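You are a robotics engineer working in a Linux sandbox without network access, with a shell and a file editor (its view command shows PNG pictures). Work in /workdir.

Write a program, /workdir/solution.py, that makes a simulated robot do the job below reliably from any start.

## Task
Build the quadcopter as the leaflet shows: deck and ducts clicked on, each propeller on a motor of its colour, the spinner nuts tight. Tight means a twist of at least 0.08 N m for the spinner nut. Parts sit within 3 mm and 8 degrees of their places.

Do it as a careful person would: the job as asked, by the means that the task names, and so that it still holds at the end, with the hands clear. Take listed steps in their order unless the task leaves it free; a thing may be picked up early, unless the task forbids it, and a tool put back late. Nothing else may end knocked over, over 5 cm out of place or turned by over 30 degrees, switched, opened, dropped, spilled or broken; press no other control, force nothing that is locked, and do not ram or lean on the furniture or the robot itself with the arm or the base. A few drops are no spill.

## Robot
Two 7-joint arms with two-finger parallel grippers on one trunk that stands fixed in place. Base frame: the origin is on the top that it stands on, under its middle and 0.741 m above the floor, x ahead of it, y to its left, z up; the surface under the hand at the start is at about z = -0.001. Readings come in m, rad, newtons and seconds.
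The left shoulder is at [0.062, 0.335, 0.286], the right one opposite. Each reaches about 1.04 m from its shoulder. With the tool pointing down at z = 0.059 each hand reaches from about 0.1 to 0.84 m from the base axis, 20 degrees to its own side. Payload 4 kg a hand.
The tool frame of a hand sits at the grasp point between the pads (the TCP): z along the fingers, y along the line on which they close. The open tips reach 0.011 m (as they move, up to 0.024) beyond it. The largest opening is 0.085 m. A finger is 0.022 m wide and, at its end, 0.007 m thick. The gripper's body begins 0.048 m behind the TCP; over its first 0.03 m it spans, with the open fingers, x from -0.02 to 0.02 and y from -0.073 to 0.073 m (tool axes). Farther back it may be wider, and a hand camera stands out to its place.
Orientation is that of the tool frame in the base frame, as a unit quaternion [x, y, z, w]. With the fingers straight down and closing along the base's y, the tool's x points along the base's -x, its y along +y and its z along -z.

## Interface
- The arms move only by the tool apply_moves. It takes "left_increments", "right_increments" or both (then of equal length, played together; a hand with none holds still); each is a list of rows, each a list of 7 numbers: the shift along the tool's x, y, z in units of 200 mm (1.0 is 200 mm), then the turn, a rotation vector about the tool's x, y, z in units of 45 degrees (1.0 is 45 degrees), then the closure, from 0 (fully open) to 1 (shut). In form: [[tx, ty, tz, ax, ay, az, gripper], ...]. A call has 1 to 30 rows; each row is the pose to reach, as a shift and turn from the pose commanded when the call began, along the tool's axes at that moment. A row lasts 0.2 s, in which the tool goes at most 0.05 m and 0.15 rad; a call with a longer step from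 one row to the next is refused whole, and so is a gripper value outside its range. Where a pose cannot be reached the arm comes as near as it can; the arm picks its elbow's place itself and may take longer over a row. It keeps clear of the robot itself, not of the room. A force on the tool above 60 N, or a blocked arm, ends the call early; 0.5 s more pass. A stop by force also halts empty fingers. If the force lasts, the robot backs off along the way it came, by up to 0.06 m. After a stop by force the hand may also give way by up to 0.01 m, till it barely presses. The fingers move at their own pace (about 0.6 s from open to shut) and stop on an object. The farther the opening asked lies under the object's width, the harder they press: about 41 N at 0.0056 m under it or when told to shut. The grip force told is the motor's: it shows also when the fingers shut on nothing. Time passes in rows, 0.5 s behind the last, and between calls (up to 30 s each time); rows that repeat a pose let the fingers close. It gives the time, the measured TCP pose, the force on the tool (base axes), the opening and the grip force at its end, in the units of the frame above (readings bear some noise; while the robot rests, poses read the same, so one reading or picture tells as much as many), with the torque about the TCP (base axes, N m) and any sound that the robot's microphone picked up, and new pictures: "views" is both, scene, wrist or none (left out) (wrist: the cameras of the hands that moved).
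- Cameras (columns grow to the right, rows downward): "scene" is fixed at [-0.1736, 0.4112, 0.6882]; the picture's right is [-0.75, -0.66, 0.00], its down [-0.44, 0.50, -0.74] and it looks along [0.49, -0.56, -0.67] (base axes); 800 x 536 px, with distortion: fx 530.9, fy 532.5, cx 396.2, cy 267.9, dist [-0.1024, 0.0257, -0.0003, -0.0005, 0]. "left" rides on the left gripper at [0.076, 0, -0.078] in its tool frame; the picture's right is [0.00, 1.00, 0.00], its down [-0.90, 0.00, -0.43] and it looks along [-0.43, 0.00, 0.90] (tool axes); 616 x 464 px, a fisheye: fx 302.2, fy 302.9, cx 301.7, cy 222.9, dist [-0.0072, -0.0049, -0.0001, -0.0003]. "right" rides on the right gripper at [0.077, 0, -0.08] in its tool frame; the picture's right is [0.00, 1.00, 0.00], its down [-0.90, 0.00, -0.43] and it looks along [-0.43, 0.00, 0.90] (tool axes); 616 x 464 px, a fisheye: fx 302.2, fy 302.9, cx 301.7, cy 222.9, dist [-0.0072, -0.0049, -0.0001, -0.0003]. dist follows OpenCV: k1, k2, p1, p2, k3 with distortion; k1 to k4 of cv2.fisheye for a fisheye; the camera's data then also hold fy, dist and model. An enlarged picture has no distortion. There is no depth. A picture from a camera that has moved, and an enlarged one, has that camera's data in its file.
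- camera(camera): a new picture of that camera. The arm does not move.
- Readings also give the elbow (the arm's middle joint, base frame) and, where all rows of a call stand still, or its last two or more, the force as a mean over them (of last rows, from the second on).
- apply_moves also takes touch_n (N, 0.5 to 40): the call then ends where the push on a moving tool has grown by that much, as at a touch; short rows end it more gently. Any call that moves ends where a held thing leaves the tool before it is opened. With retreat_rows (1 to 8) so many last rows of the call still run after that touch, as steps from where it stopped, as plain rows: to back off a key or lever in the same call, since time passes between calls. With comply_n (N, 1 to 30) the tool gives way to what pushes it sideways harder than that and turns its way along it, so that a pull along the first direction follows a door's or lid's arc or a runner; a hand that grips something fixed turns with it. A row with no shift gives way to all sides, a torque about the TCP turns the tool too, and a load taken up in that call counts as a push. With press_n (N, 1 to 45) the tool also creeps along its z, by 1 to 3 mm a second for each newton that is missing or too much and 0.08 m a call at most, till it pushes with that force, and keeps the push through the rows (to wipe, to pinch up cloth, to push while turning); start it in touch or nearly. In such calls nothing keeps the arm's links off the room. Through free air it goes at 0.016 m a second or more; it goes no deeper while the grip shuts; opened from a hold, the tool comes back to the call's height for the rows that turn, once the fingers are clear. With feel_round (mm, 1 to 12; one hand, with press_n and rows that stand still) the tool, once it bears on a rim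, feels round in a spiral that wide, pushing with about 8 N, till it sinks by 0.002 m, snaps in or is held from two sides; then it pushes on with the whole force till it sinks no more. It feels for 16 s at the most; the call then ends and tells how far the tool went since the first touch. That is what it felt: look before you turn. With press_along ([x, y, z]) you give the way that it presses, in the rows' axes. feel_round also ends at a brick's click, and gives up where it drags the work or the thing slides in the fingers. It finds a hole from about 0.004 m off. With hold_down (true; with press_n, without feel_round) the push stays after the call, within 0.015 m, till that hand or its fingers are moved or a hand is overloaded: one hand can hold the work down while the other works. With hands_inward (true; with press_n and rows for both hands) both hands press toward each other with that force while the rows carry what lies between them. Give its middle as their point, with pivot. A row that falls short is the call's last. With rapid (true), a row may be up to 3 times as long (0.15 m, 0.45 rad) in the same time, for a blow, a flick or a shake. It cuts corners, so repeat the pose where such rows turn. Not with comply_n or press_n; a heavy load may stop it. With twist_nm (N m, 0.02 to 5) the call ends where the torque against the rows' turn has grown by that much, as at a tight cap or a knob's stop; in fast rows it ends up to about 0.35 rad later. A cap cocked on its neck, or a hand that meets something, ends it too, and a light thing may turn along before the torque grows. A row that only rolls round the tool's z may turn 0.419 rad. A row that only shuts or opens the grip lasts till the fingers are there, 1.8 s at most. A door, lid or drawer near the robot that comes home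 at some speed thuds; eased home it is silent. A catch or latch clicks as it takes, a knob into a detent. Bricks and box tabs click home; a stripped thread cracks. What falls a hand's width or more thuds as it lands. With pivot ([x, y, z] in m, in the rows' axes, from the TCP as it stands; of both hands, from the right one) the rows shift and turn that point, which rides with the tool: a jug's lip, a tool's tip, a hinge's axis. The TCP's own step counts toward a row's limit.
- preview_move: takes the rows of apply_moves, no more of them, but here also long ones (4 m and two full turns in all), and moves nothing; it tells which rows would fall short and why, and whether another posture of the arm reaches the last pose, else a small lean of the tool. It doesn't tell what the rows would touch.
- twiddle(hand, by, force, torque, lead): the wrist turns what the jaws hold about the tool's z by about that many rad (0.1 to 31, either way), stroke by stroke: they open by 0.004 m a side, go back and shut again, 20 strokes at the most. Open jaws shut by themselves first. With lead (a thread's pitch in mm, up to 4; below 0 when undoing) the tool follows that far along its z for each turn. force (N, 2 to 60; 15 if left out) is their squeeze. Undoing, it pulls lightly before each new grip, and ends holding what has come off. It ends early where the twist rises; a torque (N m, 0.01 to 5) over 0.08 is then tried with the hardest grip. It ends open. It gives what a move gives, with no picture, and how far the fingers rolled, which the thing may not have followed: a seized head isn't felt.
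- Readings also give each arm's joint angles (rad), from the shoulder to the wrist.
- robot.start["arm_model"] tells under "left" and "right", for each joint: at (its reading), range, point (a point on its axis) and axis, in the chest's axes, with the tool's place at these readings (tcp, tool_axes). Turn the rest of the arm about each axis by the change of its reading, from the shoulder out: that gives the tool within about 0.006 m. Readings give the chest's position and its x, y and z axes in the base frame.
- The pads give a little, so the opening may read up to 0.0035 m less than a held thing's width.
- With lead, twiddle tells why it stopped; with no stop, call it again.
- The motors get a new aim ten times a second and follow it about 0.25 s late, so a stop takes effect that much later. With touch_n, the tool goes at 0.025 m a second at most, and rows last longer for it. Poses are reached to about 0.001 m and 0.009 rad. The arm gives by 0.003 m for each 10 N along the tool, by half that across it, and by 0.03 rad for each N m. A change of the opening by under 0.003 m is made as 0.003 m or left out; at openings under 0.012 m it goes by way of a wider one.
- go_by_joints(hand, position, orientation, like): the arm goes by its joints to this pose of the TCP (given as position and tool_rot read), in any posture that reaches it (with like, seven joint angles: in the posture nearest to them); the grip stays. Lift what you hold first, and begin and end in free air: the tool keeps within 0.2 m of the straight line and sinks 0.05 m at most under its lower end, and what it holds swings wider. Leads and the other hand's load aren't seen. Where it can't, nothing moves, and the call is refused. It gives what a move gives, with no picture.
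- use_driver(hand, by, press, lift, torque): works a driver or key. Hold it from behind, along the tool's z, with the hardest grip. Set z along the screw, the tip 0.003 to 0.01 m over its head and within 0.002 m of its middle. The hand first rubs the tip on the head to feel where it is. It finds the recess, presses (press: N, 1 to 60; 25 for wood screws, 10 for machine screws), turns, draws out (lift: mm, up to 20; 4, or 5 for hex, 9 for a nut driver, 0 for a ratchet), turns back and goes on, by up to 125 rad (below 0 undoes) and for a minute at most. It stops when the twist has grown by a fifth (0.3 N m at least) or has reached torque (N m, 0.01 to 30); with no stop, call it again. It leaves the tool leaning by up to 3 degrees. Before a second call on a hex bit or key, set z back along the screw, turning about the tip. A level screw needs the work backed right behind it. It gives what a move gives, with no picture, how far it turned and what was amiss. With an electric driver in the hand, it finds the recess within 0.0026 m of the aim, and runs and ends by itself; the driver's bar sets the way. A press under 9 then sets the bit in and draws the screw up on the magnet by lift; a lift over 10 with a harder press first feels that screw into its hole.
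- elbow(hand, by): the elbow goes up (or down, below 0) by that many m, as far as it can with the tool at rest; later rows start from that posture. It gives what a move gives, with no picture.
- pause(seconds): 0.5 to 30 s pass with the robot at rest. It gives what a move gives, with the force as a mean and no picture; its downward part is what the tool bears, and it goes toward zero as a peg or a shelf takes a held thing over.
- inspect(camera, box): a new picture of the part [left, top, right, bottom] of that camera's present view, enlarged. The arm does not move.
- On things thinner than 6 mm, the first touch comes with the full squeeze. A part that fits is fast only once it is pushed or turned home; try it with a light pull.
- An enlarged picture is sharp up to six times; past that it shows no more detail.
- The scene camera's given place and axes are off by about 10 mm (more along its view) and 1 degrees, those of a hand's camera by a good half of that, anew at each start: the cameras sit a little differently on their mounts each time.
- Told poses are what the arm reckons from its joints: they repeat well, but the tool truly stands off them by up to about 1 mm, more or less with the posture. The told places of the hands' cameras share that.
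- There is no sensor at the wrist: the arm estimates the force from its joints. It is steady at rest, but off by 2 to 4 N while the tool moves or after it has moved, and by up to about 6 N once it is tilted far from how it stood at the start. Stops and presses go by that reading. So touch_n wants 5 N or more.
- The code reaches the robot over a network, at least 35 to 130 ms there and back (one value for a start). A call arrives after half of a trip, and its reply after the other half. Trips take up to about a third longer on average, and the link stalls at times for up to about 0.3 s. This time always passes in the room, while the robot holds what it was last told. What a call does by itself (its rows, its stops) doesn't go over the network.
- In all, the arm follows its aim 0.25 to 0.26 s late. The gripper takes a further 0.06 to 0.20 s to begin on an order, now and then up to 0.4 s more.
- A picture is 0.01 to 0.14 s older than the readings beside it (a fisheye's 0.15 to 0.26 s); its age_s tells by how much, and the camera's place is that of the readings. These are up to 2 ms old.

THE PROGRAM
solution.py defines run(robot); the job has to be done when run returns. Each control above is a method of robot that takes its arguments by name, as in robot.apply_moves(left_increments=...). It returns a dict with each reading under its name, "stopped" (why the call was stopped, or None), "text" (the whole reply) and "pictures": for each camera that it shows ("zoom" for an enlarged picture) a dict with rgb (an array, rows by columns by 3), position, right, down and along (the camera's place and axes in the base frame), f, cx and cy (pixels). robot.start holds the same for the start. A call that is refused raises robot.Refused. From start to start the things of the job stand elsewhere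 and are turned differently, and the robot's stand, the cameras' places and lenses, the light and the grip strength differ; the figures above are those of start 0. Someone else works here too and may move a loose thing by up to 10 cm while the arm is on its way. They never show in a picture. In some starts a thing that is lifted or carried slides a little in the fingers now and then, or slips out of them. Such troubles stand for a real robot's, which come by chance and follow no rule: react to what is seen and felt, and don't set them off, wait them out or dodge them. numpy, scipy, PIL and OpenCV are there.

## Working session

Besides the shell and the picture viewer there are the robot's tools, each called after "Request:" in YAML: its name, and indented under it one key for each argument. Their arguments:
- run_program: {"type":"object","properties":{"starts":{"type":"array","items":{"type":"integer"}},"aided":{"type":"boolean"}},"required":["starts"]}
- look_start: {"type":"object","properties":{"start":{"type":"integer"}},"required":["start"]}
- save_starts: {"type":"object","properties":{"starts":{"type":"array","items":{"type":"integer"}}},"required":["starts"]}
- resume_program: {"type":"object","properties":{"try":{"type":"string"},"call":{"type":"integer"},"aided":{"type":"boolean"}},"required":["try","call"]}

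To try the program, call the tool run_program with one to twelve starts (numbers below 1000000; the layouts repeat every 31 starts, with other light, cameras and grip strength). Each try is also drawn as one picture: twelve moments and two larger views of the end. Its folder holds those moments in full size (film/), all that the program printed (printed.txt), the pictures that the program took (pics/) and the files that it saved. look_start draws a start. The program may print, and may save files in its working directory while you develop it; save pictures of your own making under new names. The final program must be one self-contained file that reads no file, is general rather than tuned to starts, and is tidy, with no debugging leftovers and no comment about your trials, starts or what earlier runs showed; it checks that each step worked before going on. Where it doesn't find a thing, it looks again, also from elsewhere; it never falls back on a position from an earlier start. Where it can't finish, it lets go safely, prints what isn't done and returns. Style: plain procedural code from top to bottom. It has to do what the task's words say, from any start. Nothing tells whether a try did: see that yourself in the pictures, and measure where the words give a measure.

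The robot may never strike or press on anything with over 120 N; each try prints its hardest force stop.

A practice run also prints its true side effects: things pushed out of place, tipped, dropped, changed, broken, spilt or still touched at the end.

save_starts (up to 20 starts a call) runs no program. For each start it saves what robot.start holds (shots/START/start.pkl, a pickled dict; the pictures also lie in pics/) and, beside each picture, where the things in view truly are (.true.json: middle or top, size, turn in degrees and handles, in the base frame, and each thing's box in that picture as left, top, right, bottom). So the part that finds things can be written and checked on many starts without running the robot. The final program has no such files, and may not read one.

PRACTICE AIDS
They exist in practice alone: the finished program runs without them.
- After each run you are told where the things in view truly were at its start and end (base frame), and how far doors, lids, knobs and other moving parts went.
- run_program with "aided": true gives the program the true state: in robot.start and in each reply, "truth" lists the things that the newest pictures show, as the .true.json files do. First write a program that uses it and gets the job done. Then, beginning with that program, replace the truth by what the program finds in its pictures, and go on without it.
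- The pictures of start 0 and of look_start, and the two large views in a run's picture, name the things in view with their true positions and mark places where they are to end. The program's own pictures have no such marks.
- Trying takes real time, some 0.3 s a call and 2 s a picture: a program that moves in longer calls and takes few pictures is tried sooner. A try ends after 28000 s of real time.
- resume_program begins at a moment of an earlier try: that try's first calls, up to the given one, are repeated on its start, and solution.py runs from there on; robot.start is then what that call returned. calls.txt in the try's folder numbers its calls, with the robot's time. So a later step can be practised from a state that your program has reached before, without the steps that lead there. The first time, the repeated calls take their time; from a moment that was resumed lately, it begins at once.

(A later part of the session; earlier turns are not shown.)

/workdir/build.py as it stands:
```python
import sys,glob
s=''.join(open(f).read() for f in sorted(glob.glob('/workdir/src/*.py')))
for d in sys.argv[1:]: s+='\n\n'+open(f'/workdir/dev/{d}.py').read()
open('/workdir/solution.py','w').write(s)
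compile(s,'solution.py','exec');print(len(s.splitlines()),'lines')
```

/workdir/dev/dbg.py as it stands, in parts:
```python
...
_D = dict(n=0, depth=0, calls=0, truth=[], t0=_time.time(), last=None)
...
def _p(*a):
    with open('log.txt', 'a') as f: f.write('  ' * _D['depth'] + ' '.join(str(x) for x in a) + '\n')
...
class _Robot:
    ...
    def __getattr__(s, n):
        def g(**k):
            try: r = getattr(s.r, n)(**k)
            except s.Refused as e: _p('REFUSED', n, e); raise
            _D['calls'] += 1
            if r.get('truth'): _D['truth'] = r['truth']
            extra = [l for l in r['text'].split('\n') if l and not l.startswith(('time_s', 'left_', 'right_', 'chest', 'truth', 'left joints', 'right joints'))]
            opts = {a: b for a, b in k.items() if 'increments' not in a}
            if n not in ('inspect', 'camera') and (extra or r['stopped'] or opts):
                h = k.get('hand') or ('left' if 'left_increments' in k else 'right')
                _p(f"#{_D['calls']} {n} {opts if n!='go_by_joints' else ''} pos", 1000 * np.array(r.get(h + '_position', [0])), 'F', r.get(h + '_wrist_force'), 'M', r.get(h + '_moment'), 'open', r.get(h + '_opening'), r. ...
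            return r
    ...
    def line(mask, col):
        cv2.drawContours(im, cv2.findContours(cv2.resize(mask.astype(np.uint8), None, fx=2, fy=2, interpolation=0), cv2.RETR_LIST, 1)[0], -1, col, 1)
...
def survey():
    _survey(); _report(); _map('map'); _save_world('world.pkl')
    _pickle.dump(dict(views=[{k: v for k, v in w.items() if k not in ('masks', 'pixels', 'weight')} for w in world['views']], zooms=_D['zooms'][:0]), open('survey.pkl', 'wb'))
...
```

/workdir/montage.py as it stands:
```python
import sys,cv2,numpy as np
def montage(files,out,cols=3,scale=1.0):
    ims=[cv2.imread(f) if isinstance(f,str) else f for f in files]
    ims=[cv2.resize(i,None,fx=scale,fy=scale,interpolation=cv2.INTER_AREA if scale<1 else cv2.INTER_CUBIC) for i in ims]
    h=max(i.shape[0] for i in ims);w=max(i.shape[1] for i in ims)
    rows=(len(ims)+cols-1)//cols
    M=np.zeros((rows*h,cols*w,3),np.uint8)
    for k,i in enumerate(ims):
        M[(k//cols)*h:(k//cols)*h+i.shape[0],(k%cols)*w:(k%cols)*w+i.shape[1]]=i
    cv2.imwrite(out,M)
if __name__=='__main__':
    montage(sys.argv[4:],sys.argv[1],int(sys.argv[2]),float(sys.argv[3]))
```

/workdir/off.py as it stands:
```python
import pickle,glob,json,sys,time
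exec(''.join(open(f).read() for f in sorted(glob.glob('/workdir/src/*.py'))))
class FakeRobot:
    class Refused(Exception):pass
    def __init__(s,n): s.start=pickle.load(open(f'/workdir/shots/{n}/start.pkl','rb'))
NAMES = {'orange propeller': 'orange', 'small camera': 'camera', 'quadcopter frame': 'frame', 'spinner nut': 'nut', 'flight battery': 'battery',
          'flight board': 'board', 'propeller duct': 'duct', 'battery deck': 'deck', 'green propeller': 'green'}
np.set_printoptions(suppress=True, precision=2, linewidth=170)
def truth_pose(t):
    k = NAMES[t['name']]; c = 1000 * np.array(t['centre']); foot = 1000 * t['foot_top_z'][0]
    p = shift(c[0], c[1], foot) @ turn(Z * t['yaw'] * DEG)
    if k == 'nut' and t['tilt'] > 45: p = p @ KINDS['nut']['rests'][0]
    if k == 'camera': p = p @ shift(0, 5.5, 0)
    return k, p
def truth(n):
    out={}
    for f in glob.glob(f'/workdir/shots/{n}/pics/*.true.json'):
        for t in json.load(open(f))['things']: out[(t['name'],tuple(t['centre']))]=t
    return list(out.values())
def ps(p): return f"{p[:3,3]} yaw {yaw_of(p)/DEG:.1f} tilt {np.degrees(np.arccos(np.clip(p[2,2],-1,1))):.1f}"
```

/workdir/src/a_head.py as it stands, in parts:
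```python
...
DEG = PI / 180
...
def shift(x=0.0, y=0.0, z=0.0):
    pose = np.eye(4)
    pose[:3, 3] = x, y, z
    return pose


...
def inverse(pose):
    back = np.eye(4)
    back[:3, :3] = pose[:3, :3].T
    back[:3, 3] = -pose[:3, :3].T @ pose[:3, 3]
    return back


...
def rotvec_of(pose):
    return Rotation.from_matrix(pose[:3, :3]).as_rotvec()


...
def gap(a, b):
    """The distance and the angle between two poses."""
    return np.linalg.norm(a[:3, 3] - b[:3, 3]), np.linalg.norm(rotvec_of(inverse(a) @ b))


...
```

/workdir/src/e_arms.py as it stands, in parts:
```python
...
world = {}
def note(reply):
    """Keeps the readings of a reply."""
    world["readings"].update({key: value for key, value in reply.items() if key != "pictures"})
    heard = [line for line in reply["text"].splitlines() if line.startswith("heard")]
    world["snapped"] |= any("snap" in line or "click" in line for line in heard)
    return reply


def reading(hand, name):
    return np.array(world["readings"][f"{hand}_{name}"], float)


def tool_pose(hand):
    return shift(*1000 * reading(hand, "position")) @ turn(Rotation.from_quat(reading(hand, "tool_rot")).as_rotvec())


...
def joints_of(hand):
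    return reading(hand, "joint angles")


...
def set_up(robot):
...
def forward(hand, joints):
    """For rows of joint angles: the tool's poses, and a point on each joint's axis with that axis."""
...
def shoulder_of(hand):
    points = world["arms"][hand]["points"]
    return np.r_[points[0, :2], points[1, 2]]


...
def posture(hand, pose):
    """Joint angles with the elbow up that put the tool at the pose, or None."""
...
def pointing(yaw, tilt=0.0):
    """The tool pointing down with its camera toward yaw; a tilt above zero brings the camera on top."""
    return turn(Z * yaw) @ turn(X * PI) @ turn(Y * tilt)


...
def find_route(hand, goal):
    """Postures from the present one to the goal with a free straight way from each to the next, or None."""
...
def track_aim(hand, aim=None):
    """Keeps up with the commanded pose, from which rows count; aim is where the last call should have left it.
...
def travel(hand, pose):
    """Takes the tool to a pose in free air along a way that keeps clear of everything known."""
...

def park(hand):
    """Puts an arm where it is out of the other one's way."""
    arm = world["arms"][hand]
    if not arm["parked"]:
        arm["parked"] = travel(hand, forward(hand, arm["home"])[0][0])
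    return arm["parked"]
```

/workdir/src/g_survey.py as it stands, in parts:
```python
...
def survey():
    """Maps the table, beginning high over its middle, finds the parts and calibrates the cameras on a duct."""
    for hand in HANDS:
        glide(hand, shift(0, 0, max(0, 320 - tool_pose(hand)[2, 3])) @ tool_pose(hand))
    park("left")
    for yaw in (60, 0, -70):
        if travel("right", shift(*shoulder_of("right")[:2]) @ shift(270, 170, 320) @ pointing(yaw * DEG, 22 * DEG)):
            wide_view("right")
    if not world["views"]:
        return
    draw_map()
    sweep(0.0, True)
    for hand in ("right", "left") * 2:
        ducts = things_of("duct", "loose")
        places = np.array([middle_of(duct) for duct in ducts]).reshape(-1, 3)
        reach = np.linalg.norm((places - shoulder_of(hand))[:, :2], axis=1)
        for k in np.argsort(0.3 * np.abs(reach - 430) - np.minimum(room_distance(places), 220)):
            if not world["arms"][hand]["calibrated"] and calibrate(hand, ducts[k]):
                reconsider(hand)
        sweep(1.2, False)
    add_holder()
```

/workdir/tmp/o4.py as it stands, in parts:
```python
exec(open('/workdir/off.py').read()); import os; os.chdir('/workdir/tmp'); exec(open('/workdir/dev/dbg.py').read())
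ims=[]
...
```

View /workdir/tmp/m.png

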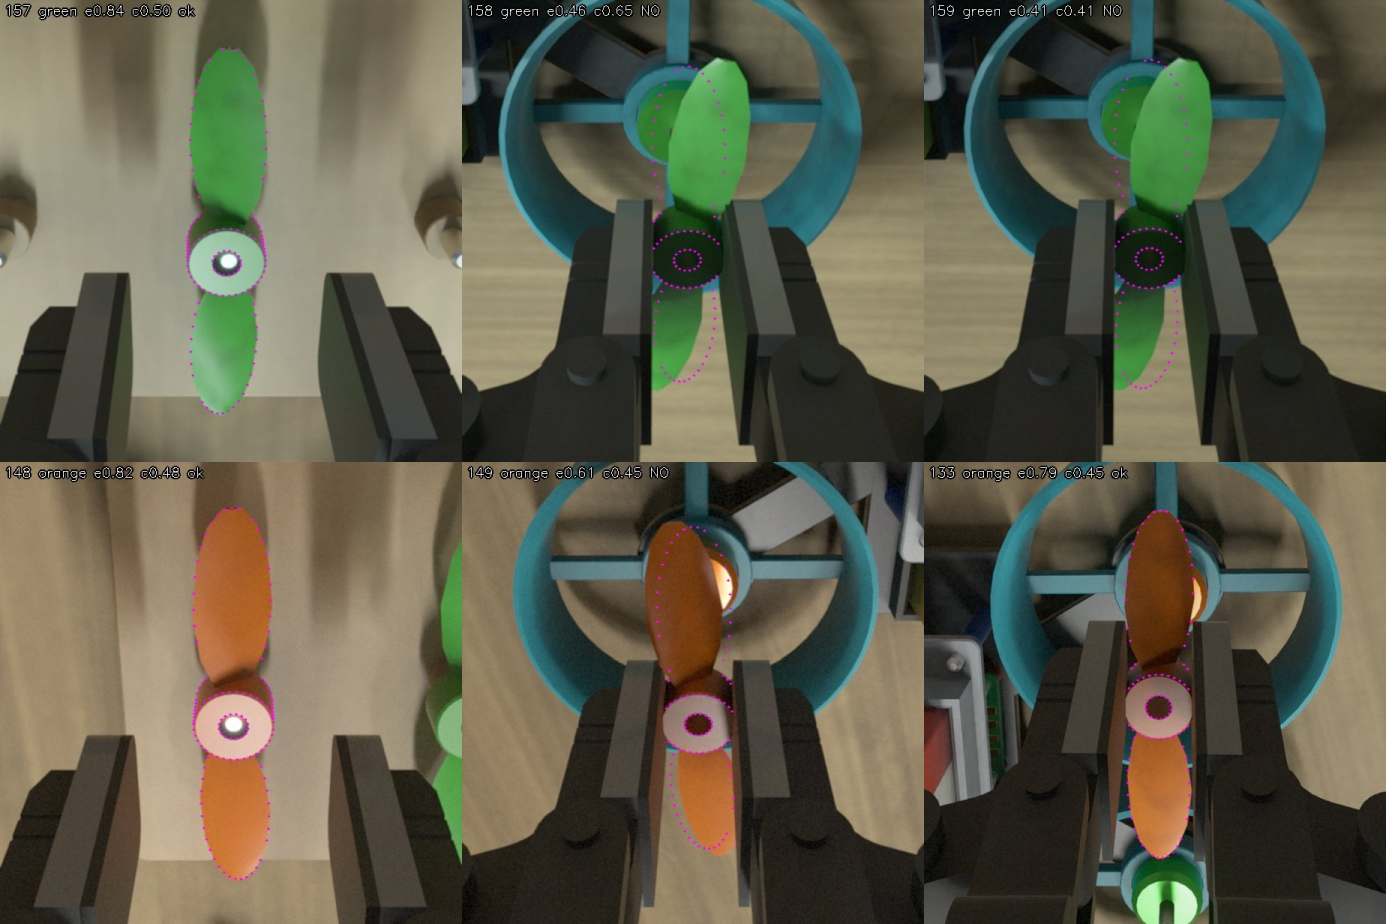

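```bash
cd /workdir && python3 montage.py tmp/m.png 2 0.8 runs/017_start2/film/00_0s.png runs/017_start2/film/01_30s.png; cat > tmp/a1.py <<'E'
exec(open('/workdir/off.py').read())
for n in range(0,21):
    try: r=FakeRobot(n)
    except Exception as e: print(n,e); continue
    set_up(r)
    print(n, 'R', joints_of('right'), 1000*reading('right','elbow'), tool_pose('right')[:3,3].round(), 'L', joints_of('left'), tool_pose('left')[:3,3].round())
print(world['arms']['right']['range'])
for yaw in (60,0,-70):
    p=shift(*shoulder_of("right")[:2]) @ shift(270, 170, 320) @ pointing(yaw * DEG, 22 * DEG)
    j=posture('right',p); print(j, forward('right',j)[1][0,3])
E
python3 tmp/a1.py
```

```text
0 R [ 0.76  0.44  1.17  1.76 -0.43  1.23 -2.62] [ 200.1 -208.9  664. ] [ 459. -350.  246.] L [ 0.43  0.69 -0.33  0.91  0.21  1.57  2.45] [543.  17. 302.]
1 R [ 0.3   0.28  0.88  1.68 -0.23  1.28 -2.52] [ 179.  -301.   688.1] [ 428. -473.  287.] L [ 0.56  0.47 -0.42  1.5   0.2   1.21  2.14] [376. -17. 242.]
2 R [ 0.79  0.26  1.    1.78 -0.23  1.23 -2.87] [ 144.9 -256.   691.1] [ 432. -331.  274.] L [ 0.35  0.2  -0.38  1.55  0.08  1.41  2.4 ] [364.  93. 338.]
3 R [-1.87 -0.69 -1.27  1.78 -0.65  1.59 -2.48] [129.9 -67.  607.1] [ 383. -255.  301.] L [ 0.26  0.43 -0.45  1.45  0.19  1.31  2.42] [452.  85. 279.]
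4 R [-0.26  0.22  0.45  1.5  -0.1   1.44 -2.43] [ 149.8 -361.   696. ] [ 391. -559.  344.] L [ 0.92  0.43  0.1   1.39 -0.04  1.32  2.32] [375. -35. 279.]
5 R [-0.15  0.25  0.56  1.48 -0.13  1.45 -2.43] [ 164. -352.  693.] [ 404. -552.  346.] L [ 0.73  0.46 -0.2   1.41  0.09  1.28  2.2 ] [374. -38. 263.]
6 R [ 0.25  0.17  0.84  1.71 -0.13  1.32 -2.53] [ 134.1 -318.9  700.1] [ 388. -490.  313.] L [ 0.72  0.86  0.02  0.67 -0.02  1.61  2.43] [537. -87. 264.]
7 R [-1.48  0.13  0.1   1.83 -0.01  1.18 -1.56] [  60.2 -384.9  702.9] [  62. -676.  274.] L [ 0.89  0.47  0.    1.34 -0.    1.33  2.25] [372. -56. 277.]
8 R [ 0.07  0.34 -0.5   1.67  0.17  1.18  2.54] [ 197.2 -327.1  684.1] [ 433. -156.  255.] L [-0.22  0.56 -0.83  1.49  0.42  1.28  2.49] [507. 196. 249.]
9 R [-0.21  0.12  0.4   1.61 -0.05  1.42 -2.52] [ 110.1 -346.9  703. ] [ 367. -521.  346.] L [ 0.9   0.44  0.03  1.21 -0.01  1.5   2.27] [373. -49. 335.]
10 R [-0.57  0.37 -0.99  1.46  0.31  1.47  2.73] [ 179.  -415.8  680.1] [ 464. -284.  343.] L [ 0.19  0.41 -0.54  1.4   0.21  1.39  2.41] [450.  94. 306.]
11 R [-0.49 -0.    0.02  1.82  0.    1.32 -2.63] [  55.9 -334.3  706.9] [ 325. -477.  320.] L [ 0.68  0.8   0.02  0.7  -0.01  1.64  2.48] [541. -53. 291.]
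12 R [ 0.38  0.27  0.98  1.63 -0.23  1.36 -2.52] [ 172.  -294.   690.1] [ 425. -468.  314.] L [ 0.49  0.73 -0.3   0.84  0.2   1.59  2.43] [543.  -8. 296.]
13 R [-0.09  0.41 -0.44  1.61  0.19  1.16  2.75] [ 224.9 -351.1  672. ] [ 489. -235.  239.] L [-0.01  0.32 -0.59  1.59  0.18  1.3   2.53] [431. 159. 292.]
14 R [-0.06  0.08 -0.33  1.69  0.02  1.38  2.87] [  90.1 -337.9  706.1] [ 386. -248.  337.] L [ 0.1   0.44 -0.59  1.58  0.26  1.2   2.4 ] [445. 114. 247.]
15 R [-1.83 -0.61 -1.25  1.79 -0.57  1.57 -2.49] [113.9 -91.1 628. ] [ 367. -276.  314.] L [ 0.01  0.33 -0.64  1.46  0.2   1.42  2.49] [437. 142. 328.]
16 R [-0.45  0.    0.    2.08  0.    1.06 -2.69] [  56.9 -335.1  707. ] [ 308. -448.  244.] L [ 0.71  0.45 -0.21  1.44  0.09  1.27  2.22] [375. -27. 264.]
17 R [-0.34  0.42  0.38  1.41 -0.16  1.35 -2.42] [ 223.  -393.2  669.1] [ 457. -590.  288.] L [ 0.62  0.73 -0.    0.76  0.    1.65  2.52] [543. -14. 314.]
18 R [-1.88 -0.62 -1.29  2.03 -0.61  1.35 -2.34] [126.9 -89.  624.9] [ 344. -305.  244.] L [ 0.31  0.39 -0.35  1.4   0.14  1.38  2.48] [451.  92. 308.]
19 R [-2.28 -0.77 -1.25  1.8  -0.72  1.63 -2.05] [246.  -97.1 583.1] [ 394. -374.  287.] L [ 0.41  0.67 -0.3   0.98  0.19  1.51  2.47] [542.  31. 290.]
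20 R [-2.28 -0.75 -1.24  1.81 -0.7   1.61 -2.02] [ 243.9 -103.1  589. ] [ 385. -383.  289.] L [ 0.61  0.72 -0.01  0.74  0.01  1.68  2.53] [543.  -9. 326.]
[[-3.05  3.05]
 [-2.2   2.2 ]
 [-3.05  3.05]
 [ 0.03  2.53]
 [-3.05  3.05]
 [-2.04  2.04]
 [-3.05  3.05]]
[ 0.32 -0.18  0.01  2.05 -0.3   1.    0.86] [ -11.7  -359.4   699.64]
[ 0.82 -0.17 -0.01  2.04  0.33  1.03 -0.96] [  15.56 -385.03  700.83]
[ 0.88  0.15  0.    1.73  0.33  1.47 -2.17] [ 103.36 -285.69  702.16]
```

View /workdir/tmp/m.png

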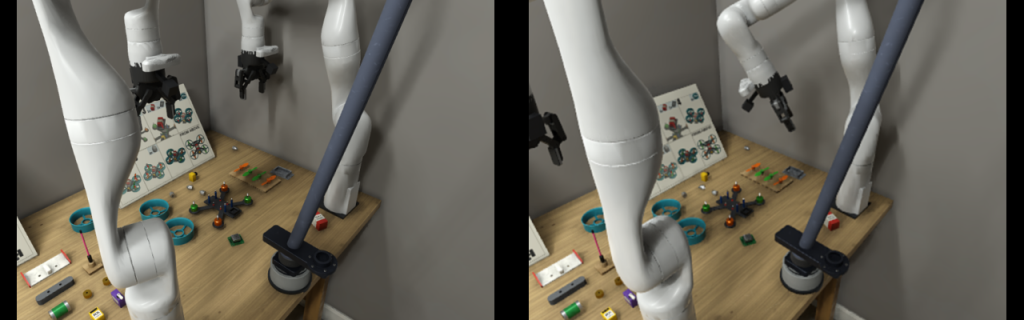

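```bash
cd /workdir
cat dev/t5.py; python3 - <<'E'
import re
p='/workdir/src/g_survey.py'; s=open(p).read()
s=s.replace('''if travel("right", shift(*shoulder_of("right")[:2]) @ shift(270, 170, 320) @ pointing(yaw * DEG, 22 * DEG)):''','''if travel("right", shift(*shoulder_of("right")[:2]) @ shift(260, 270, 610) @ pointing(yaw * DEG, 22 * DEG) @ shift(0, 0, 310)):''')
open(p,'w').write(s)
E
cat >> dev/dbg.py <<'E'
_D['moves'] = []
_send = send
def send(hand, poses, **options):
    a, j = world['arms'][hand]['aim'], joints_of(hand)
    r = _send(hand, poses, **options)
    _D['moves'].append(dict(hand=hand, aim=a, poses=poses, before=j, after=joints_of(hand), stopped=r['stopped'], options=options, call=_D['calls'], elbow=1000 * reading(hand, 'elbow')))
    return r
_report0 = _report
def _report():
    _report0(); _pickle.dump(_D['moves'], open('moves.pkl', 'wb'))
E
cat > dev/t6.py <<'E'
_adopt0 = adopt
_D['adopted'] = set()
def adopt(hand, joints):
    if hand not in _D['adopted']:
        _D['adopted'].add(hand); return _adopt0(hand, joints)
    j, p, t = joints_of(hand), tool_pose(hand), world['readings']['time_s']
    r = note(world['robot'].elbow(hand=hand, by=0.2)); track_aim(hand)
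    _p('ELBOW', j, '->', joints_of(hand), 'goal', joints, 'tool moved', gap(p, tool_pose(hand)), world['readings']['time_s'] - t)
def build():
    survey(); return []
E
python3 build.py dbg t6
```

```text
def run(robot):
    robot = _Robot(robot); set_up(robot)
    try: survey()
    except Exception: _p(_tb.format_exc())
    _report(); _map('map'); _pickle.dump(dict(views=[{k: v for k, v in w.items() if k not in ('masks', 'pixels')} for w in world['views']], zooms=_D['zooms'], start=robot.start), open('survey.pkl', 'wb'))
    _save_world('world.pkl')
2013 lines
```

Request:
run_program:
  starts: [2,19]

```text
start 2: the program ran to its end; ended at 153 s after 85 calls; force stops 0; side effects: none; picture: runs/018_start2/film.png
truly, at the start (base frame, m): quadcopter frame middle [0.322, -0.07, 0.016], turned -86.0 degrees; flight board middle [0.189, 0.0, 0.001], turned 155.0 degrees; small camera middle [0.51, -0.112, 0.008], turned 6.0 degrees; flight battery middle [0.058, -0.211, 0.008], turned -111.0 degrees; orange propeller middle [0.296, -0.266, 0.014], turned -88.0 degrees; green propeller middle [0.338, -0.265, 0.014], turned -88.0 degrees; green propeller middle [0.38, -0.263, 0.014], turned -88.0 degrees; orange propeller middle [0.422, -0.262, 0.014], turned -88.0 degrees; battery deck middle [0.308, -0.354, 0.001], turned -85.0 degrees; propeller duct middle [0.332, 0.235, 0.007], turned -10.0 degrees; propeller duct middle [0.324, 0.095, 0.007], turned 112.0 degrees; propeller duct middle [0.564, 0.259, 0.007], turned -100.0 degrees; propeller duct middle [0.448, 0.091, 0.007], turned -102.0 degrees; spinner nut middle [0.474, -0.065, 0.002], turned 28.0 degrees; spinner nut middle [0.487, -0.001, 0.002], turned -19.0 degrees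; spinner nut middle [0.421, -0.076, 0.002], turned 12.0 degrees
truly, at the end (base frame, m): quadcopter frame middle [0.322, -0.07, 0.016], turned -86.0 degrees; flight board middle [0.189, 0.0, 0.001], turned 155.0 degrees; small camera middle [0.51, -0.112, 0.008], turned 6.0 degrees; flight battery middle [0.058, -0.211, 0.008], turned -111.0 degrees; orange propeller middle [0.296, -0.266, 0.014], turned -88.0 degrees; green propeller middle [0.338, -0.265, 0.014], turned -88.0 degrees; green propeller middle [0.38, -0.263, 0.014], turned -88.0 degrees; orange propeller middle [0.422, -0.262, 0.014], turned -88.0 degrees; battery deck middle [0.308, -0.354, 0.001], turned -85.0 degrees; propeller duct middle [0.332, 0.235, 0.007], turned -10.0 degrees; propeller duct middle [0.324, 0.095, 0.007], turned 112.0 degrees; propeller duct middle [0.564, 0.259, 0.007], turned -100.0 degrees; propeller duct middle [0.448, 0.091, 0.007], turned -102.0 degrees; spinner nut middle [0.474, -0.065, 0.002], turned 28.0 degrees; spinner nut middle [0.487, -0.001, 0.002], turned -19.0 degrees; spinner nut middle [0.421, -0.076, 0.002], turned 12.0 degrees
The quadcopter is built.

start 19: the program ran to its end; ended at 174 s after 97 calls; force stops 0; side effects: none; picture: runs/018_start19/film.png
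truly, at the start (base frame, m): quadcopter frame middle [0.303, -0.188, 0.02], turned 14.0 degrees; flight board middle [0.148, -0.256, 0.005], turned -96.0 degrees; small camera middle [0.501, -0.205, 0.012], turned 86.0 degrees; flight battery middle [0.54, -0.408, 0.012], turned -144.0 degrees; orange propeller middle [0.398, -0.315, 0.018], turned -76.0 degrees; green propeller middle [0.439, -0.305, 0.018], turned -76.0 degrees; green propeller middle [0.48, -0.294, 0.018], turned -76.0 degrees; orange propeller middle [0.521, -0.284, 0.018], turned -76.0 degrees; battery deck middle [0.283, -0.368, 0.005], turned -89.0 degrees; propeller duct middle [0.153, 0.119, 0.012], turned 5.0 degrees; propeller duct middle [0.264, 0.007, 0.012], turned -80.0 degrees; propeller duct middle [0.356, 0.174, 0.012], turned -53.0 degrees; propeller duct middle [0.4, -0.001, 0.012], turned 173.0 degrees; spinner nut middle [0.521, -0.129, 0.006], turned 124.0 degrees; spinner nut middle [0.45, -0.377, 0.006], turned 109.0 degrees; spinner nut middle [0.47, -0.093, 0.006], turned -4.0 degrees
truly, at the end (base frame, m): quadcopter frame middle [0.303, -0.188, 0.02], turned 14.0 degrees; flight board middle [0.148, -0.256, 0.005], turned -96.0 degrees; small camera middle [0.501, -0.205, 0.012], turned 86.0 degrees; flight battery middle [0.54, -0.408, 0.012], turned -144.0 degrees; orange propeller middle [0.398, -0.315, 0.018], turned -76.0 degrees; green propeller middle [0.439, -0.305, 0.018], turned -76.0 degrees; green propeller middle [0.48, -0.294, 0.018], turned -76.0 degrees; orange propeller middle [0.521, -0.284, 0.018], turned -76.0 degrees; battery deck middle [0.283, -0.368, 0.005], turned -89.0 degrees; propeller duct middle [0.153, 0.119, 0.012], turned 5.0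 degrees; propeller duct middle [0.264, 0.007, 0.012], turned -80.0 degrees; propeller duct middle [0.356, 0.174, 0.012], turned -53.0 degrees; propeller duct middle [0.4, -0.001, 0.012], turned 173.0 degrees; spinner nut middle [0.521, -0.129, 0.006], turned 124.0 degrees; spinner nut middle [0.45, -0.377, 0.006], turned 109.0 degrees; spinner nut middle [0.47, -0.093, 0.006], turned -4.0 degrees
The quadcopter is built.
```

```bash
cd /workdir && grep -h "ELBOW\|STOP\|leant\|adopt" runs/018_*/log.txt | cut -c1-260; cat > tmp/a2.py <<'E'
exec(open('/workdir/off.py').read())
def follow(hand,j,poses,W=np.ones(7)):
    for pose in poses:
        for _ in range(8):
            tool, points, axes = (v[0] for v in forward(hand, j))
            e = np.r_[(pose[:3, 3] - tool[:3, 3]) / 1000, rotvec_of(pose @ inverse(tool))]
            J = np.hstack([np.cross(axes, tool[:3, 3] - points) / 1000, axes]).T
            j=j+(W[:,None]*J.T)@np.linalg.solve(J@(W[:,None]*J.T)+1e-6*np.eye(6),e)
    return j
for n in (2,19):
    set_up(FakeRobot(n))
    for m in pickle.load(open(f'runs/018_start{n}/moves.pkl','rb')):
        if len(m['poses'])<3: continue
        h=m['hand']; j=follow(h,m['before'],m['poses']); g=posture(h,m['poses'][-1])
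        e=forward(h,[j,m['after'],g if g is not None else j])[1][:,3]
        print(h[0],len(m['poses']),'act',m['after'],'pinv err',(j-m['after'])[[0,2,4,6]],'elbow err pinv %.0f nominal %.0f'%(np.linalg.norm(e[0]-e[1]),np.linalg.norm(e[2]-e[1])))
E
python3 tmp/a2.py
```

```text
    > adopt right [ 0.8   0.18 -0.    1.69 -0.12  0.91  0.3 ] [call 6 t 20.7]
    < adopt None  (1.9s)
        ELBOW [ 0.82 -0.63  0.68  2.12  0.39  1.54  0.69] -> [-0.22 -0.35  0.25  2.11  0.09  1.37  1.38] goal [-0.64 -0.33  0.    2.11  0.    1.36  1.58] tool moved (np.float64(0.22360679774997896), np.float64(0.0017811876480801115)) 2.8000000000000043
      ELBOW [ 0.5   0.7  -0.77  1.96  0.7   0.77  1.35] -> [ 0.93  0.56 -0.13  1.98  0.12  0.62  1.9 ] goal [1.02 0.55 0.   1.98 0.   0.61 2.01] tool moved (np.float64(0.9949874371066122), np.float64(0.0)) 2.1000000000000085
      ELBOW [ 1.31  0.57  0.41  1.99 -0.37  0.65  0.37] -> [ 1.19  0.56  0.24  1.98 -0.22  0.62  0.22] goal [ 1.02  0.55 -0.    1.98 -0.    0.61  0.  ] tool moved (np.float64(0.4123105625617969), np.float64(0.0020002733893794995)) 1.2999999999999972
      ELBOW [ 1.56  0.66  0.79  2.   -0.67  0.76 -1.35] -> [ 1.25  0.56  0.33  1.99 -0.29  0.64 -1.72] goal [ 1.02  0.55 -0.    1.98 -0.    0.61 -2.  ] tool moved (np.float64(0.3741657386773781), np.float64(0.003998815193289485)) 1.6999999999999886
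      ELBOW [ 1.75  0.69  0.5   1.9   0.15  0.76 -1.99] -> [ 1.65  0.67  0.35  1.9   0.28  0.78 -2.12] goal [ 1.44  0.65  0.03  1.89  0.52  0.85 -2.36] tool moved (np.float64(0.22360679774998213), np.float64(0.0)) 1.2000000000000028
      > adopt left [1.   0.5  0.   2.03 0.   0.61 2.01] [call 90 t 157.6]
      < adopt None  (1.5s)
      > adopt right [1.01 0.7  0.   1.63 0.   0.82 2.01] [call 57 t 83.0]
      < adopt None  (1.3s)
      ELBOW [ 1.31  0.73  0.48  1.65 -0.42  0.87  0.36] -> [ 1.26  0.72  0.41  1.64 -0.36  0.85  0.31] goal [ 1.01  0.7  -0.    1.63 -0.    0.82  0.  ] tool moved (np.float64(0.3741657386774184), np.float64(0.003322609489896038)) 1.2000000000000028
      ELBOW [ 1.53  0.85  0.89  1.65 -0.75  1.02 -1.39] -> [ 1.21  0.71  0.31  1.64 -0.26  0.84 -1.79] goal [ 1.01  0.7  -0.    1.63 -0.    0.82 -2.  ] tool moved (np.float64(0.4582575694955828), np.float64(0.0)) 2.0
      ELBOW [ 1.59  0.81  0.44  1.56  0.13  0.93 -1.9 ] -> [ 1.49  0.79  0.27  1.55  0.28  0.95 -2.02] goal [ 1.35  0.79  0.03  1.54  0.47  1.01 -2.18] tool moved (np.float64(0.10000000000002274), np.float64(0.0019262657745317002)) 1.2000000000000028
      > adopt left [0.72 0.47 0.   2.13 0.   0.54 2.01] [call 78 t 137.1]
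      < adopt None  (1.8s)
r 5 act [ 0.81  0.21  1.01  1.67 -0.18  1.36 -2.92] pinv err [ 0.  0. -0.  0.] elbow err pinv 1 nominal 1
l 33 act [-0.06 -0.03  0.18  1.78  0.01  1.39 -0.07] pinv err [ 0.02  0.02 -0.   -0.  ] elbow err pinv 0 nominal 2
r 37 act [ 0.9   0.18  0.12  1.69 -0.15  0.91  0.33] pinv err [ 0.01  0.02 -0.    0.  ] elbow err pinv 1 nominal 7
r 12 act [ 1.06  0.17  0.32  1.69  0.24  1.01 -0.85] pinv err [ 0.02  0.03 -0.    0.  ] elbow err pinv 2 nominal 19
r 13 act [ 1.23  0.18  0.52  1.7   0.27  1.43 -2.  ] pinv err [-0.03 -0.04  0.01 -0.01] elbow err pinv 2 nominal 32
r 22 act [0.81 0.27 0.28 1.83 0.05 1.56 0.23] pinv err [-0.01 -0.01  0.   -0.  ] elbow err pinv 1 nominal 24
r 17 act [ 0.81  0.18  0.57  1.74  0.13  1.11 -1.06] pinv err [ 0.03  0.04 -0.01  0.  ] elbow err pinv 3 nominal 36
r 14 act [ 0.61  0.49  0.24  1.21 -0.11  1.45  0.09] pinv err [-0.01 -0.01  0.    0.  ] elbow err pinv 2 nominal 28
r 17 act [ 1.2   0.21 -0.12  1.68  0.02  1.51 -0.02] pinv err [ 0.01  0.01 -0.    0.  ] elbow err pinv 1 nominal 8
r 9 act [ 1.36  0.32 -0.17  1.47  0.05  1.36 -0.05] pinv err [-0.02 -0.03  0.01 -0.01] elbow err pinv 3 nominal 15
r 18 act [ 0.8   0.9   0.03  0.43 -0.03  1.81  0.01] pinv err [ 0.01  0.03 -0.03  0.01] elbow err pinv 2 nominal 2
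r 9 act [1.   0.91 0.   0.49 0.   1.48 0.  ] pinv err [-0.    0.   -0.01  0.  ] elbow err pinv 1 nominal 2
r 18 act [ 1.35  0.19 -0.2   1.93  0.09  0.51 -0.08] pinv err [-0.01 -0.01  0.   -0.01] elbow err pinv 0 nominal 13
r 12 act [ 1.03  0.48  0.02  1.59 -0.01  1.07  0.01] pinv err [-0.02 -0.02  0.01 -0.  ] elbow err pinv 3 nominal 4
r 20 act [ 0.73  0.76 -0.46  1.61  0.41  0.87  1.67] pinv err [ 0.    0.01 -0.    0.  ] elbow err pinv 1 nominal 81
r 19 act [ 1.31  0.73  0.48  1.65 -0.42  0.87  0.36] pinv err [ 0.01  0.02 -0.01  0.  ] elbow err pinv 4 nominal 83
r 20 act [ 1.53  0.85  0.89  1.65 -0.75  1.02 -1.39] pinv err [ 0.01  0.02 -0.02  0.03] elbow err pinv 5 nominal 165
r 7 act [ 0.77  0.74 -0.01  1.58 -0.38  0.93 -1.09] pinv err [-0. -0. -0.  0.] elbow err pinv 1 nominal 4
r 11 act [ 1.59  0.81  0.44  1.56  0.13  0.93 -1.9 ] pinv err [ 0.    0.    0.   -0.01] elbow err pinv 2 nominal 74
r 25 act [ 0.47 -0.07  0.21  1.08  0.02  1.77 -0.  ] pinv err [ 0.    0.01 -0.01  0.01] elbow err pinv 0 nominal 7
l 15 act [ 0.46  0.2  -0.3   2.04  0.07  0.91 -0.08] pinv err [ 0.01  0.    0.   -0.  ] elbow err pinv 1 nominal 21
l 19 act [ 0.86  0.47  0.19  2.13 -0.16  0.56 -1.84] pinv err [-0.01 -0.01  0.   -0.01] elbow err pinv 1 nominal 27
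l 18 act [ 0.46  0.51 -0.36  2.12  0.33  0.57 -0.33] pinv err [-0.02 -0.02  0.01 -0.01] elbow err pinv 4 nominal 54
l 20 act [ 0.09  0.68 -0.91  2.1   0.81  0.76  1.2 ] pinv err [-0.  0. -0.  0.] elbow err pinv 0 nominal 161
l 7 act [1.3  0.53 0.33 2.08 0.22 0.66 1.12] pinv err [ 0.01  0.02 -0.01  0.01] elbow err pinv 3 nominal 48
l 11 act [ 0.13  0.6  -0.21  2.02 -0.41  0.75  2.31] pinv err [-0.01 -0.01  0.01 -0.  ] elbow err pinv 2 nominal 31
l 26 act [ 0.17 -0.04  0.4   1.79  0.02  1.38 -0.07] pinv err [ 0.07  0.07  0.   -0.01] elbow err pinv 2 nominal 7
l 3 act [ 0.42  0.67 -0.3   0.89  0.19  1.6   2.48] pinv err [ 0.  0. -0.  0.] elbow err pinv 0 nominal 34
r 4 act [-2.27 -0.74 -1.21  1.71 -0.69  1.7  -2.08] pinv err [-0. -0.  0.  0.] elbow err pinv 1 nominal 1
l 34 act [ 0.08 -0.04  0.31  1.79  0.01  1.39 -0.07] pinv err [ 0.05  0.05  0.   -0.01] elbow err pinv 1 nominal 4
r 42 act [-0.05  0.39 -1.19  1.66  0.44  0.96 -0.18] pinv err [-0.01 -0.02  0.02 -0.01] elbow err pinv 5 nominal 120
r 12 act [ 0.94  0.18  0.17  1.68  0.27  1.02 -0.89] pinv err [0.02 0.02 0.   0.  ] elbow err pinv 1 nominal 10
r 13 act [ 1.05  0.17  0.3   1.7   0.3   1.44 -2.04] pinv err [ 0.02  0.02 -0.    0.  ] elbow err pinv 3 nominal 18
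r 23 act [ 0.82 -0.63  0.68  2.12  0.39  1.54  0.69] pinv err [-0.06 -0.01 -0.02  0.06] elbow err pinv 18 nominal 272
r 17 act [-0.05  0.12 -0.02  1.79  0.    0.97  0.  ] pinv err [-0.02 -0.02  0.   -0.  ] elbow err pinv 2 nominal 2
r 11 act [ 0.29  0.48 -0.18  1.23  0.08  1.44 -0.06] pinv err [-0.   -0.01  0.01 -0.  ] elbow err pinv 1 nominal 21
r 16 act [ 0.57 -0.01 -0.45  1.93 -0.    1.48  0.01] pinv err [-0.  0.  0.  0.] elbow err pinv 1 nominal 4
r 10 act [ 0.86  0.08 -0.71  1.78  0.05  1.29 -0.05] pinv err [ 0.    0.    0.   -0.01] elbow err pinv 2 nominal 19
r 18 act [ 0.66  0.72 -0.33  0.84  0.22  1.61 -0.11] pinv err [-0.01 -0.01  0.01 -0.01] elbow err pinv 2 nominal 36
r 10 act [ 0.86  0.68 -0.42  1.    0.3   1.26 -0.17] pinv err [ 0.01  0.03 -0.02  0.01] elbow err pinv 5 nominal 51
r 17 act [ 1.11  0.25 -0.68  1.7   0.21  1.   -0.19] pinv err [-0.01 -0.02  0.01 -0.  ] elbow err pinv 2 nominal 52
r 13 act [ 0.7   0.31 -0.41  1.92  0.15  0.93 -0.15] pinv err [ 0.  0.  0. -0.] elbow err pinv 1 nominal 41
r 19 act [ 0.5   0.7  -0.77  1.96  0.7   0.77  1.35] pinv err [ 0.  0. -0.  0.] elbow err pinv 1 nominal 139
r 19 act [ 1.31  0.57  0.41  1.99 -0.37  0.65  0.37] pinv err [ 0.02  0.02 -0.02  0.01] elbow err pinv 4 nominal 66
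r 19 act [ 1.56  0.66  0.79  2.   -0.67  0.76 -1.35] pinv err [ 0.01  0.01 -0.01  0.01] elbow err pinv 2 nominal 136
r 7 act [ 0.71  0.6  -0.02  1.93 -0.43  0.76 -0.95] pinv err [-0.01 -0.01  0.    0.  ] elbow err pinv 1 nominal 1
r 11 act [ 1.75  0.69  0.5   1.9   0.15  0.76 -1.99] pinv err [ 0.   -0.    0.   -0.01] elbow err pinv 0 nominal 85
r 21 act [ 0.53 -0.23  0.39  2.11  0.24  1.46  0.56] pinv err [-0.01 -0.   -0.01  0.02] elbow err pinv 4 nominal 45
r 16 act [0.45 0.55 0.29 1.19 0.1  1.48 1.35] pinv err [ 0.01  0.02 -0.01  0.01] elbow err pinv 2 nominal 35
r 9 act [ 0.48  0.45  0.12  1.27 -0.06  1.42  1.62] pinv err [-0.01 -0.02  0.01 -0.01] elbow err pinv 1 nominal 13
r 19 act [ 0.54 -0.07  0.27  1.09  0.03  1.77  0.  ] pinv err [ 0.05  0.04  0.   -0.  ] elbow err pinv 2 nominal 9
l 18 act [ 0.81  0.25 -0.23  1.95  0.06  0.95 -0.07] pinv err [-0.04 -0.05  0.02 -0.02] elbow err pinv 4 nominal 20
l 19 act [ 1.18  0.5   0.24  2.04 -0.2   0.62 -1.81] pinv err [-0.    0.   -0.01  0.  ] elbow err pinv 1 nominal 36
l 18 act [ 0.78  0.53 -0.32  2.02  0.28  0.62 -0.27] pinv err [-0.01 -0.01  0.   -0.  ] elbow err pinv 2 nominal 49
l 20 act [ 0.41  0.69 -0.87  2.01  0.74  0.79  1.29] pinv err [ 0.   -0.    0.01 -0.01] elbow err pinv 1 nominal 154
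l 7 act [1.52 0.56 0.3  1.98 0.22 0.72 1.15] pinv err [ 0.02  0.03 -0.01  0.  ] elbow err pinv 5 nominal 43
l 11 act [ 0.45  0.62 -0.22  1.94 -0.39  0.79  2.25] pinv err [-0.   -0.   -0.    0.01] elbow err pinv 2 nominal 32
l 29 act [ 0.3  -0.05  0.52  1.8   0.03  1.38 -0.08] pinv err [ 0.07  0.06 -0.   -0.01] elbow err pinv 3 nominal 10
```

```bash
cd /workdir
python3 - <<'E'
p='/workdir/src/e_arms.py'; s=open(p).read()
a=s.index('def adopt('); b=s.index('def park(')
s=s[:a]+'''def swing(hand, joints, pose=None):
    """Goes to a posture by the joints, in stages so short that the tool stays near a straight line."""
    start = joints_of(hand)
    tools = forward(hand, np.linspace(start, joints, 9))[0]
    places, pose = tools[:, :3, 3], tools[-1] if pose is None else pose
    if np.linalg.norm(places - np.linspace(places[0], places[-1], 9), axis=1).max() > 140 or places[:, 2].min() < places[::8, 2].min() - 30:
        return swing(hand, (start + joints) / 2) and swing(hand, joints, pose)
    try:
        reply = note(world["robot"].go_by_joints(hand=hand, position=(pose[:3, 3] / 1000).tolist(), like=joints.tolist(),
                                                 orientation=Rotation.from_matrix(pose[:3, :3]).as_quat().tolist()))
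    except world["robot"].Refused:
        return False
    track_aim(hand, None if reply["stopped"] else pose)
    return not reply["stopped"]


def travel(hand, pose):
    """Takes the tool to a pose in free air along a way that keeps clear of everything known."""
    world["arms"][hand]["parked"] = False
    goal = posture(hand, pose)
    route = None if goal is None else find_route(hand, goal)
    return route is not None and all(swing(hand, joints) for joints in route[1:-1]) and swing(hand, goal, pose)


'''+s[b:]
open(p,'w').write(s)
p='/workdir/dev/dbg.py'; s=open(p).read()
s=s[:s.index("_D['moves'] = []")]
s=s.replace("'chest', 'truth', 'left joints', 'right joints'))]","'chest', 'truth', 'left joints', 'right joints', 'stops so far', 'hardest press', 'head pan'))]")
s=s.replace("(extra or r['stopped'] or opts):","(extra or r['stopped'] or (opts and n != 'go_by_joints')):")
s+='''_swing = swing
def swing(hand, joints, pose=None):
    j, t, c = joints_of(hand), world['readings']['time_s'], _D['calls']
    t0 = world['robot'].r.pause(seconds=0.5)['time_s'] if _D.get('timing') else t
    r = _swing(hand, joints, pose)
    if _D['calls'] == c + 1 and (_D.get('timing') or np.abs(joints_of(hand) - joints).max() > 0.1):
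        _p('SWING', hand, 'delta', joints - j, 'max %.2f' % np.abs(joints - j).max(), 'time %.1f' % (world['readings']['time_s'] - t0), 'joint err %.3f' % np.abs(joints_of(hand) - joints).max(), 'pose err', '' if pose is None else np.round(gap(pose, tool_pose(hand)), 3))
    return r
'''
open(p,'w').write(s)
E
cat > dev/t6.py <<'E'
def build():
    _D['timing'] = 1
    survey()
    h = 'left'; park('right'); park(h)
    R = world['robot']
    _p('J', joints_of(h))
    note(R.apply_moves(left_increments=[[0, 0, 0, 0, 0, 0.5 * k, 0] for k in range(1, 5)])); _p('J roll fast', joints_of(h))
    note(R.apply_moves(left_increments=[[0, 0, 0, 0, 0, -0.125 * k, 0] for k in range(1, 17)])); _p('J roll slow back', joints_of(h))
    try:
        note(R.twiddle(hand=h, by=1.5)); _p('J twiddle', joints_of(h))
    except R.Refused: pass
    track_aim(h)
    return ['all']
E
python3 build.py dbg t6
```

```text
2002 lines
```

Request:
run_program:
  starts: [19]

```text
start 19: the program ran to its end; ended at 211 s after 111 calls; force stops 0; side effects: none; picture: runs/019_start19/film.png
truly, at the start (base frame, m): quadcopter frame middle [0.303, -0.188, 0.02], turned 14.0 degrees; flight board middle [0.148, -0.256, 0.005], turned -96.0 degrees; small camera middle [0.501, -0.205, 0.012], turned 86.0 degrees; flight battery middle [0.54, -0.408, 0.012], turned -144.0 degrees; orange propeller middle [0.398, -0.315, 0.018], turned -76.0 degrees; green propeller middle [0.439, -0.305, 0.018], turned -76.0 degrees; green propeller middle [0.48, -0.294, 0.018], turned -76.0 degrees; orange propeller middle [0.521, -0.284, 0.018], turned -76.0 degrees; battery deck middle [0.283, -0.368, 0.005], turned -89.0 degrees; propeller duct middle [0.153, 0.119, 0.012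], turned 5.0 degrees; propeller duct middle [0.264, 0.007, 0.012], turned -80.0 degrees; propeller duct middle [0.356, 0.174, 0.012], turned -53.0 degrees; propeller duct middle [0.4, -0.001, 0.012], turned 173.0 degrees; spinner nut middle [0.521, -0.129, 0.006], turned 124.0 degrees; spinner nut middle [0.45, -0.377, 0.006], turned 109.0 degrees; spinner nut middle [0.47, -0.093, 0.006], turned -4.0 degrees
truly, at the end (base frame, m): quadcopter frame middle [0.303, -0.188, 0.02], turned 14.0 degrees; flight board middle [0.148, -0.256, 0.005], turned -96.0 degrees; small camera middle [0.501, -0.205, 0.012], turned 86.0 degrees; flight battery middle [0.54, -0.408, 0.012], turned -144.0 degrees; orange propeller middle [0.398, -0.315, 0.018], turned -76.0 degrees; green propeller middle [0.439, -0.305, 0.018], turned -76.0 degrees; green propeller middle [0.48, -0.294, 0.018], turned -76.0 degrees; orange propeller middle [0.521, -0.284, 0.018], turned -76.0 degrees; battery deck middle [0.283, -0.368, 0.005], turned -89.0 degrees; propeller duct middle [0.153, 0.119, 0.012], turned 5.0 degrees; propeller duct middle [0.264, 0.007, 0.012], turned -80.0 degrees; propeller duct middle [0.356, 0.174, 0.012], turned -53.0 degrees; propeller duct middle [0.4, -0.001, 0.012], turned 173.0 degrees; spinner nut middle [0.521, -0.129, 0.006], turned 124.0 degrees; spinner nut middle [0.45, -0.377, 0.006], turned 109.0 degrees; spinner nut middle [0.47, -0.093, 0.006], turned -4.0 degrees
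Not fitted: all.
```

```bash
cd /workdir && grep -h "SWING\|STOP\|leant\|REFUSED\|J \|twiddle\|TIME" runs/019_*/log.txt | sed 's/^ *//' | cut -c1-230
```

```text
SWING left delta [-0.66 -0.69  0.31  0.88 -0.19 -0.22 -2.54] max 2.54 time 8.0 joint err 0.085 pose err [0.39 0.  ]
SWING right delta [ 3.07  0.91  1.21 -0.03  0.57 -0.79  2.38] max 3.07 time 8.4 joint err 0.062 pose err [0.36 0.  ]
SWING right delta [ 0.06 -0.    0.07  0.    0.42  0.12 -1.22] max 1.22 time 4.3 joint err 0.004 pose err [0.12 0.  ]
SWING right delta [ 0.   -0.    0.    0.    0.03  0.43 -1.16] max 1.16 time 4.2 joint err 0.006 pose err [1.   0.01]
SWING right delta [-1.44 -0.5  -0.01  0.42 -0.34 -0.09  3.67] max 3.67 time 11.3 joint err 0.012 pose err [0.64 0.01]
SWING right delta [ 0.55  0.37 -0.01 -0.5  -0.12 -0.11 -1.11] max 1.11 time 4.1 joint err 0.132 pose err 
SWING right delta [ 0.17  0.08  0.13  0.18  0.1  -0.28 -0.44] max 0.44 time 2.0 joint err 0.016 pose err [0.69 0.01]
SWING right delta [ 0.45  0.34  0.02 -0.55 -0.01  0.47  0.01] max 0.55 time 2.2 joint err 0.007 pose err [0.83 0.01]
SWING right delta [ 0.61 -0.49 -0.    0.7   0.    0.05  0.01] max 0.70 time 2.5 joint err 0.058 pose err [0.71 0.  ]
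SWING right delta [ 0.55  0.07  0.06 -0.14 -0.   -0.19 -0.  ] max 0.55 time 2.0 joint err 0.005 pose err [1.03 0.  ]
SWING right delta [-0.73  0.64 -0.   -0.95 -0.    0.31  0.  ] max 0.95 time 3.2 joint err 0.008 pose err [0.74 0.01]
SWING right delta [ 0.26 -0.05  0.    0.16  0.   -0.37 -0.  ] max 0.37 time 1.9 joint err 0.012 pose err [0.24 0.01]
SWING right delta [ 0.   -0.    0.01 -0.11 -0.01  0.11  0.  ] max 0.11 time 1.1 joint err 0.007 pose err 
SWING right delta [ 0.6  -0.45  0.01  0.8  -0.01 -0.35  0.01] max 0.80 time 2.8 joint err 0.042 pose err [0.6 0. ]
SWING right delta [-0.59  0.1   0.04  0.21 -0.01 -0.05  0.01] max 0.59 time 2.3 joint err 0.014 pose err [0.88 0.01]
SWING right delta [ 0.01  0.26  0.01  0.06 -0.   -0.32  2.01] max 2.01 time 6.4 joint err 0.058 pose err [0.18 0.01]
SWING right delta [ 0.04 -0.    0.06  0.   -0.06  0.   -1.95] max 1.95 time 6.5 joint err 0.007 pose err [0.3  0.01]
SWING right delta [ 0.01 -0.    0.    0.    0.   -0.   -2.01] max 2.01 time 6.5 joint err 0.028 pose err [0.27 0.  ]
SWING right delta [-0.33  0.05 -0.05 -0.06 -0.4   0.15  1.03] max 1.03 time 3.8 joint err 0.015 pose err [0.58 0.  ]
SWING right delta [ 0.74  0.06  0.07 -0.04  0.94  0.09 -1.4 ] max 1.40 time 4.8 joint err 0.044 pose err [0.5 0. ]
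SWING right delta [-1.25 -0.71 -0.07 -0.81 -0.51  0.94  2.36] max 2.36 time 7.7 joint err 0.013 pose err [0.14 0.  ]
SWING left delta [ 1.16  0.26 -0.08  0.18 -0.   -0.45  0.07] max 1.16 time 3.6 joint err 0.044 pose err [0.73 0.  ]
SWING left delta [ 0.04  0.27  0.04  0.07 -0.01 -0.34 -1.99] max 1.99 time 6.5 joint err 0.029 pose err [0.58 0.01]
SWING left delta [-0.01 -0.   -0.02  0.    0.03 -0.    1.98] max 1.98 time 6.6 joint err 0.007 pose err [0.43 0.01]
SWING left delta [ 0.   -0.    0.    0.    0.01 -0.    2.  ] max 2.00 time 6.4 joint err 0.070 pose err [0.11 0.  ]
SWING left delta [ 0.38  0.05  0.09 -0.05  0.37  0.15 -1.02] max 1.02 time 3.9 joint err 0.023 pose err [0.34 0.01]
SWING left delta [-0.74  0.06 -0.03 -0.04 -0.96  0.08  1.45] max 1.45 time 4.9 joint err 0.067 pose err [0.3  0.01]
TIME 192.1 calls 79 real 147
SWING left delta [-0.77 -0.64  0.09 -0.16  0.48  0.56 -2.39] max 2.39 time 7.7 joint err 0.089 pose err [0.25 0.  ]
J [-0.15 -0.03  0.09  1.78 -0.    1.39 -0.05]
J roll fast [-0.12 -0.03  0.12  1.78  0.    1.39  1.51]
J roll slow back [-0.15 -0.03  0.09  1.78  0.    1.39 -0.06]
#83 twiddle {'hand': 'left', 'by': 1.5} pos [350.2 399.9 339.8] F [2.2, 0.0, 0.9] M [0.02, 0.36, 0.09] open 0.0 36.3 STOP ['fingers rolled: 0.0', 'strokes: 0', 'stopped: the jaws are shut, and hold nothing']
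J twiddle [-0.15 -0.03  0.09  1.78  0.    1.39 -0.06]
TIME 211.1 calls 83 real 157
```

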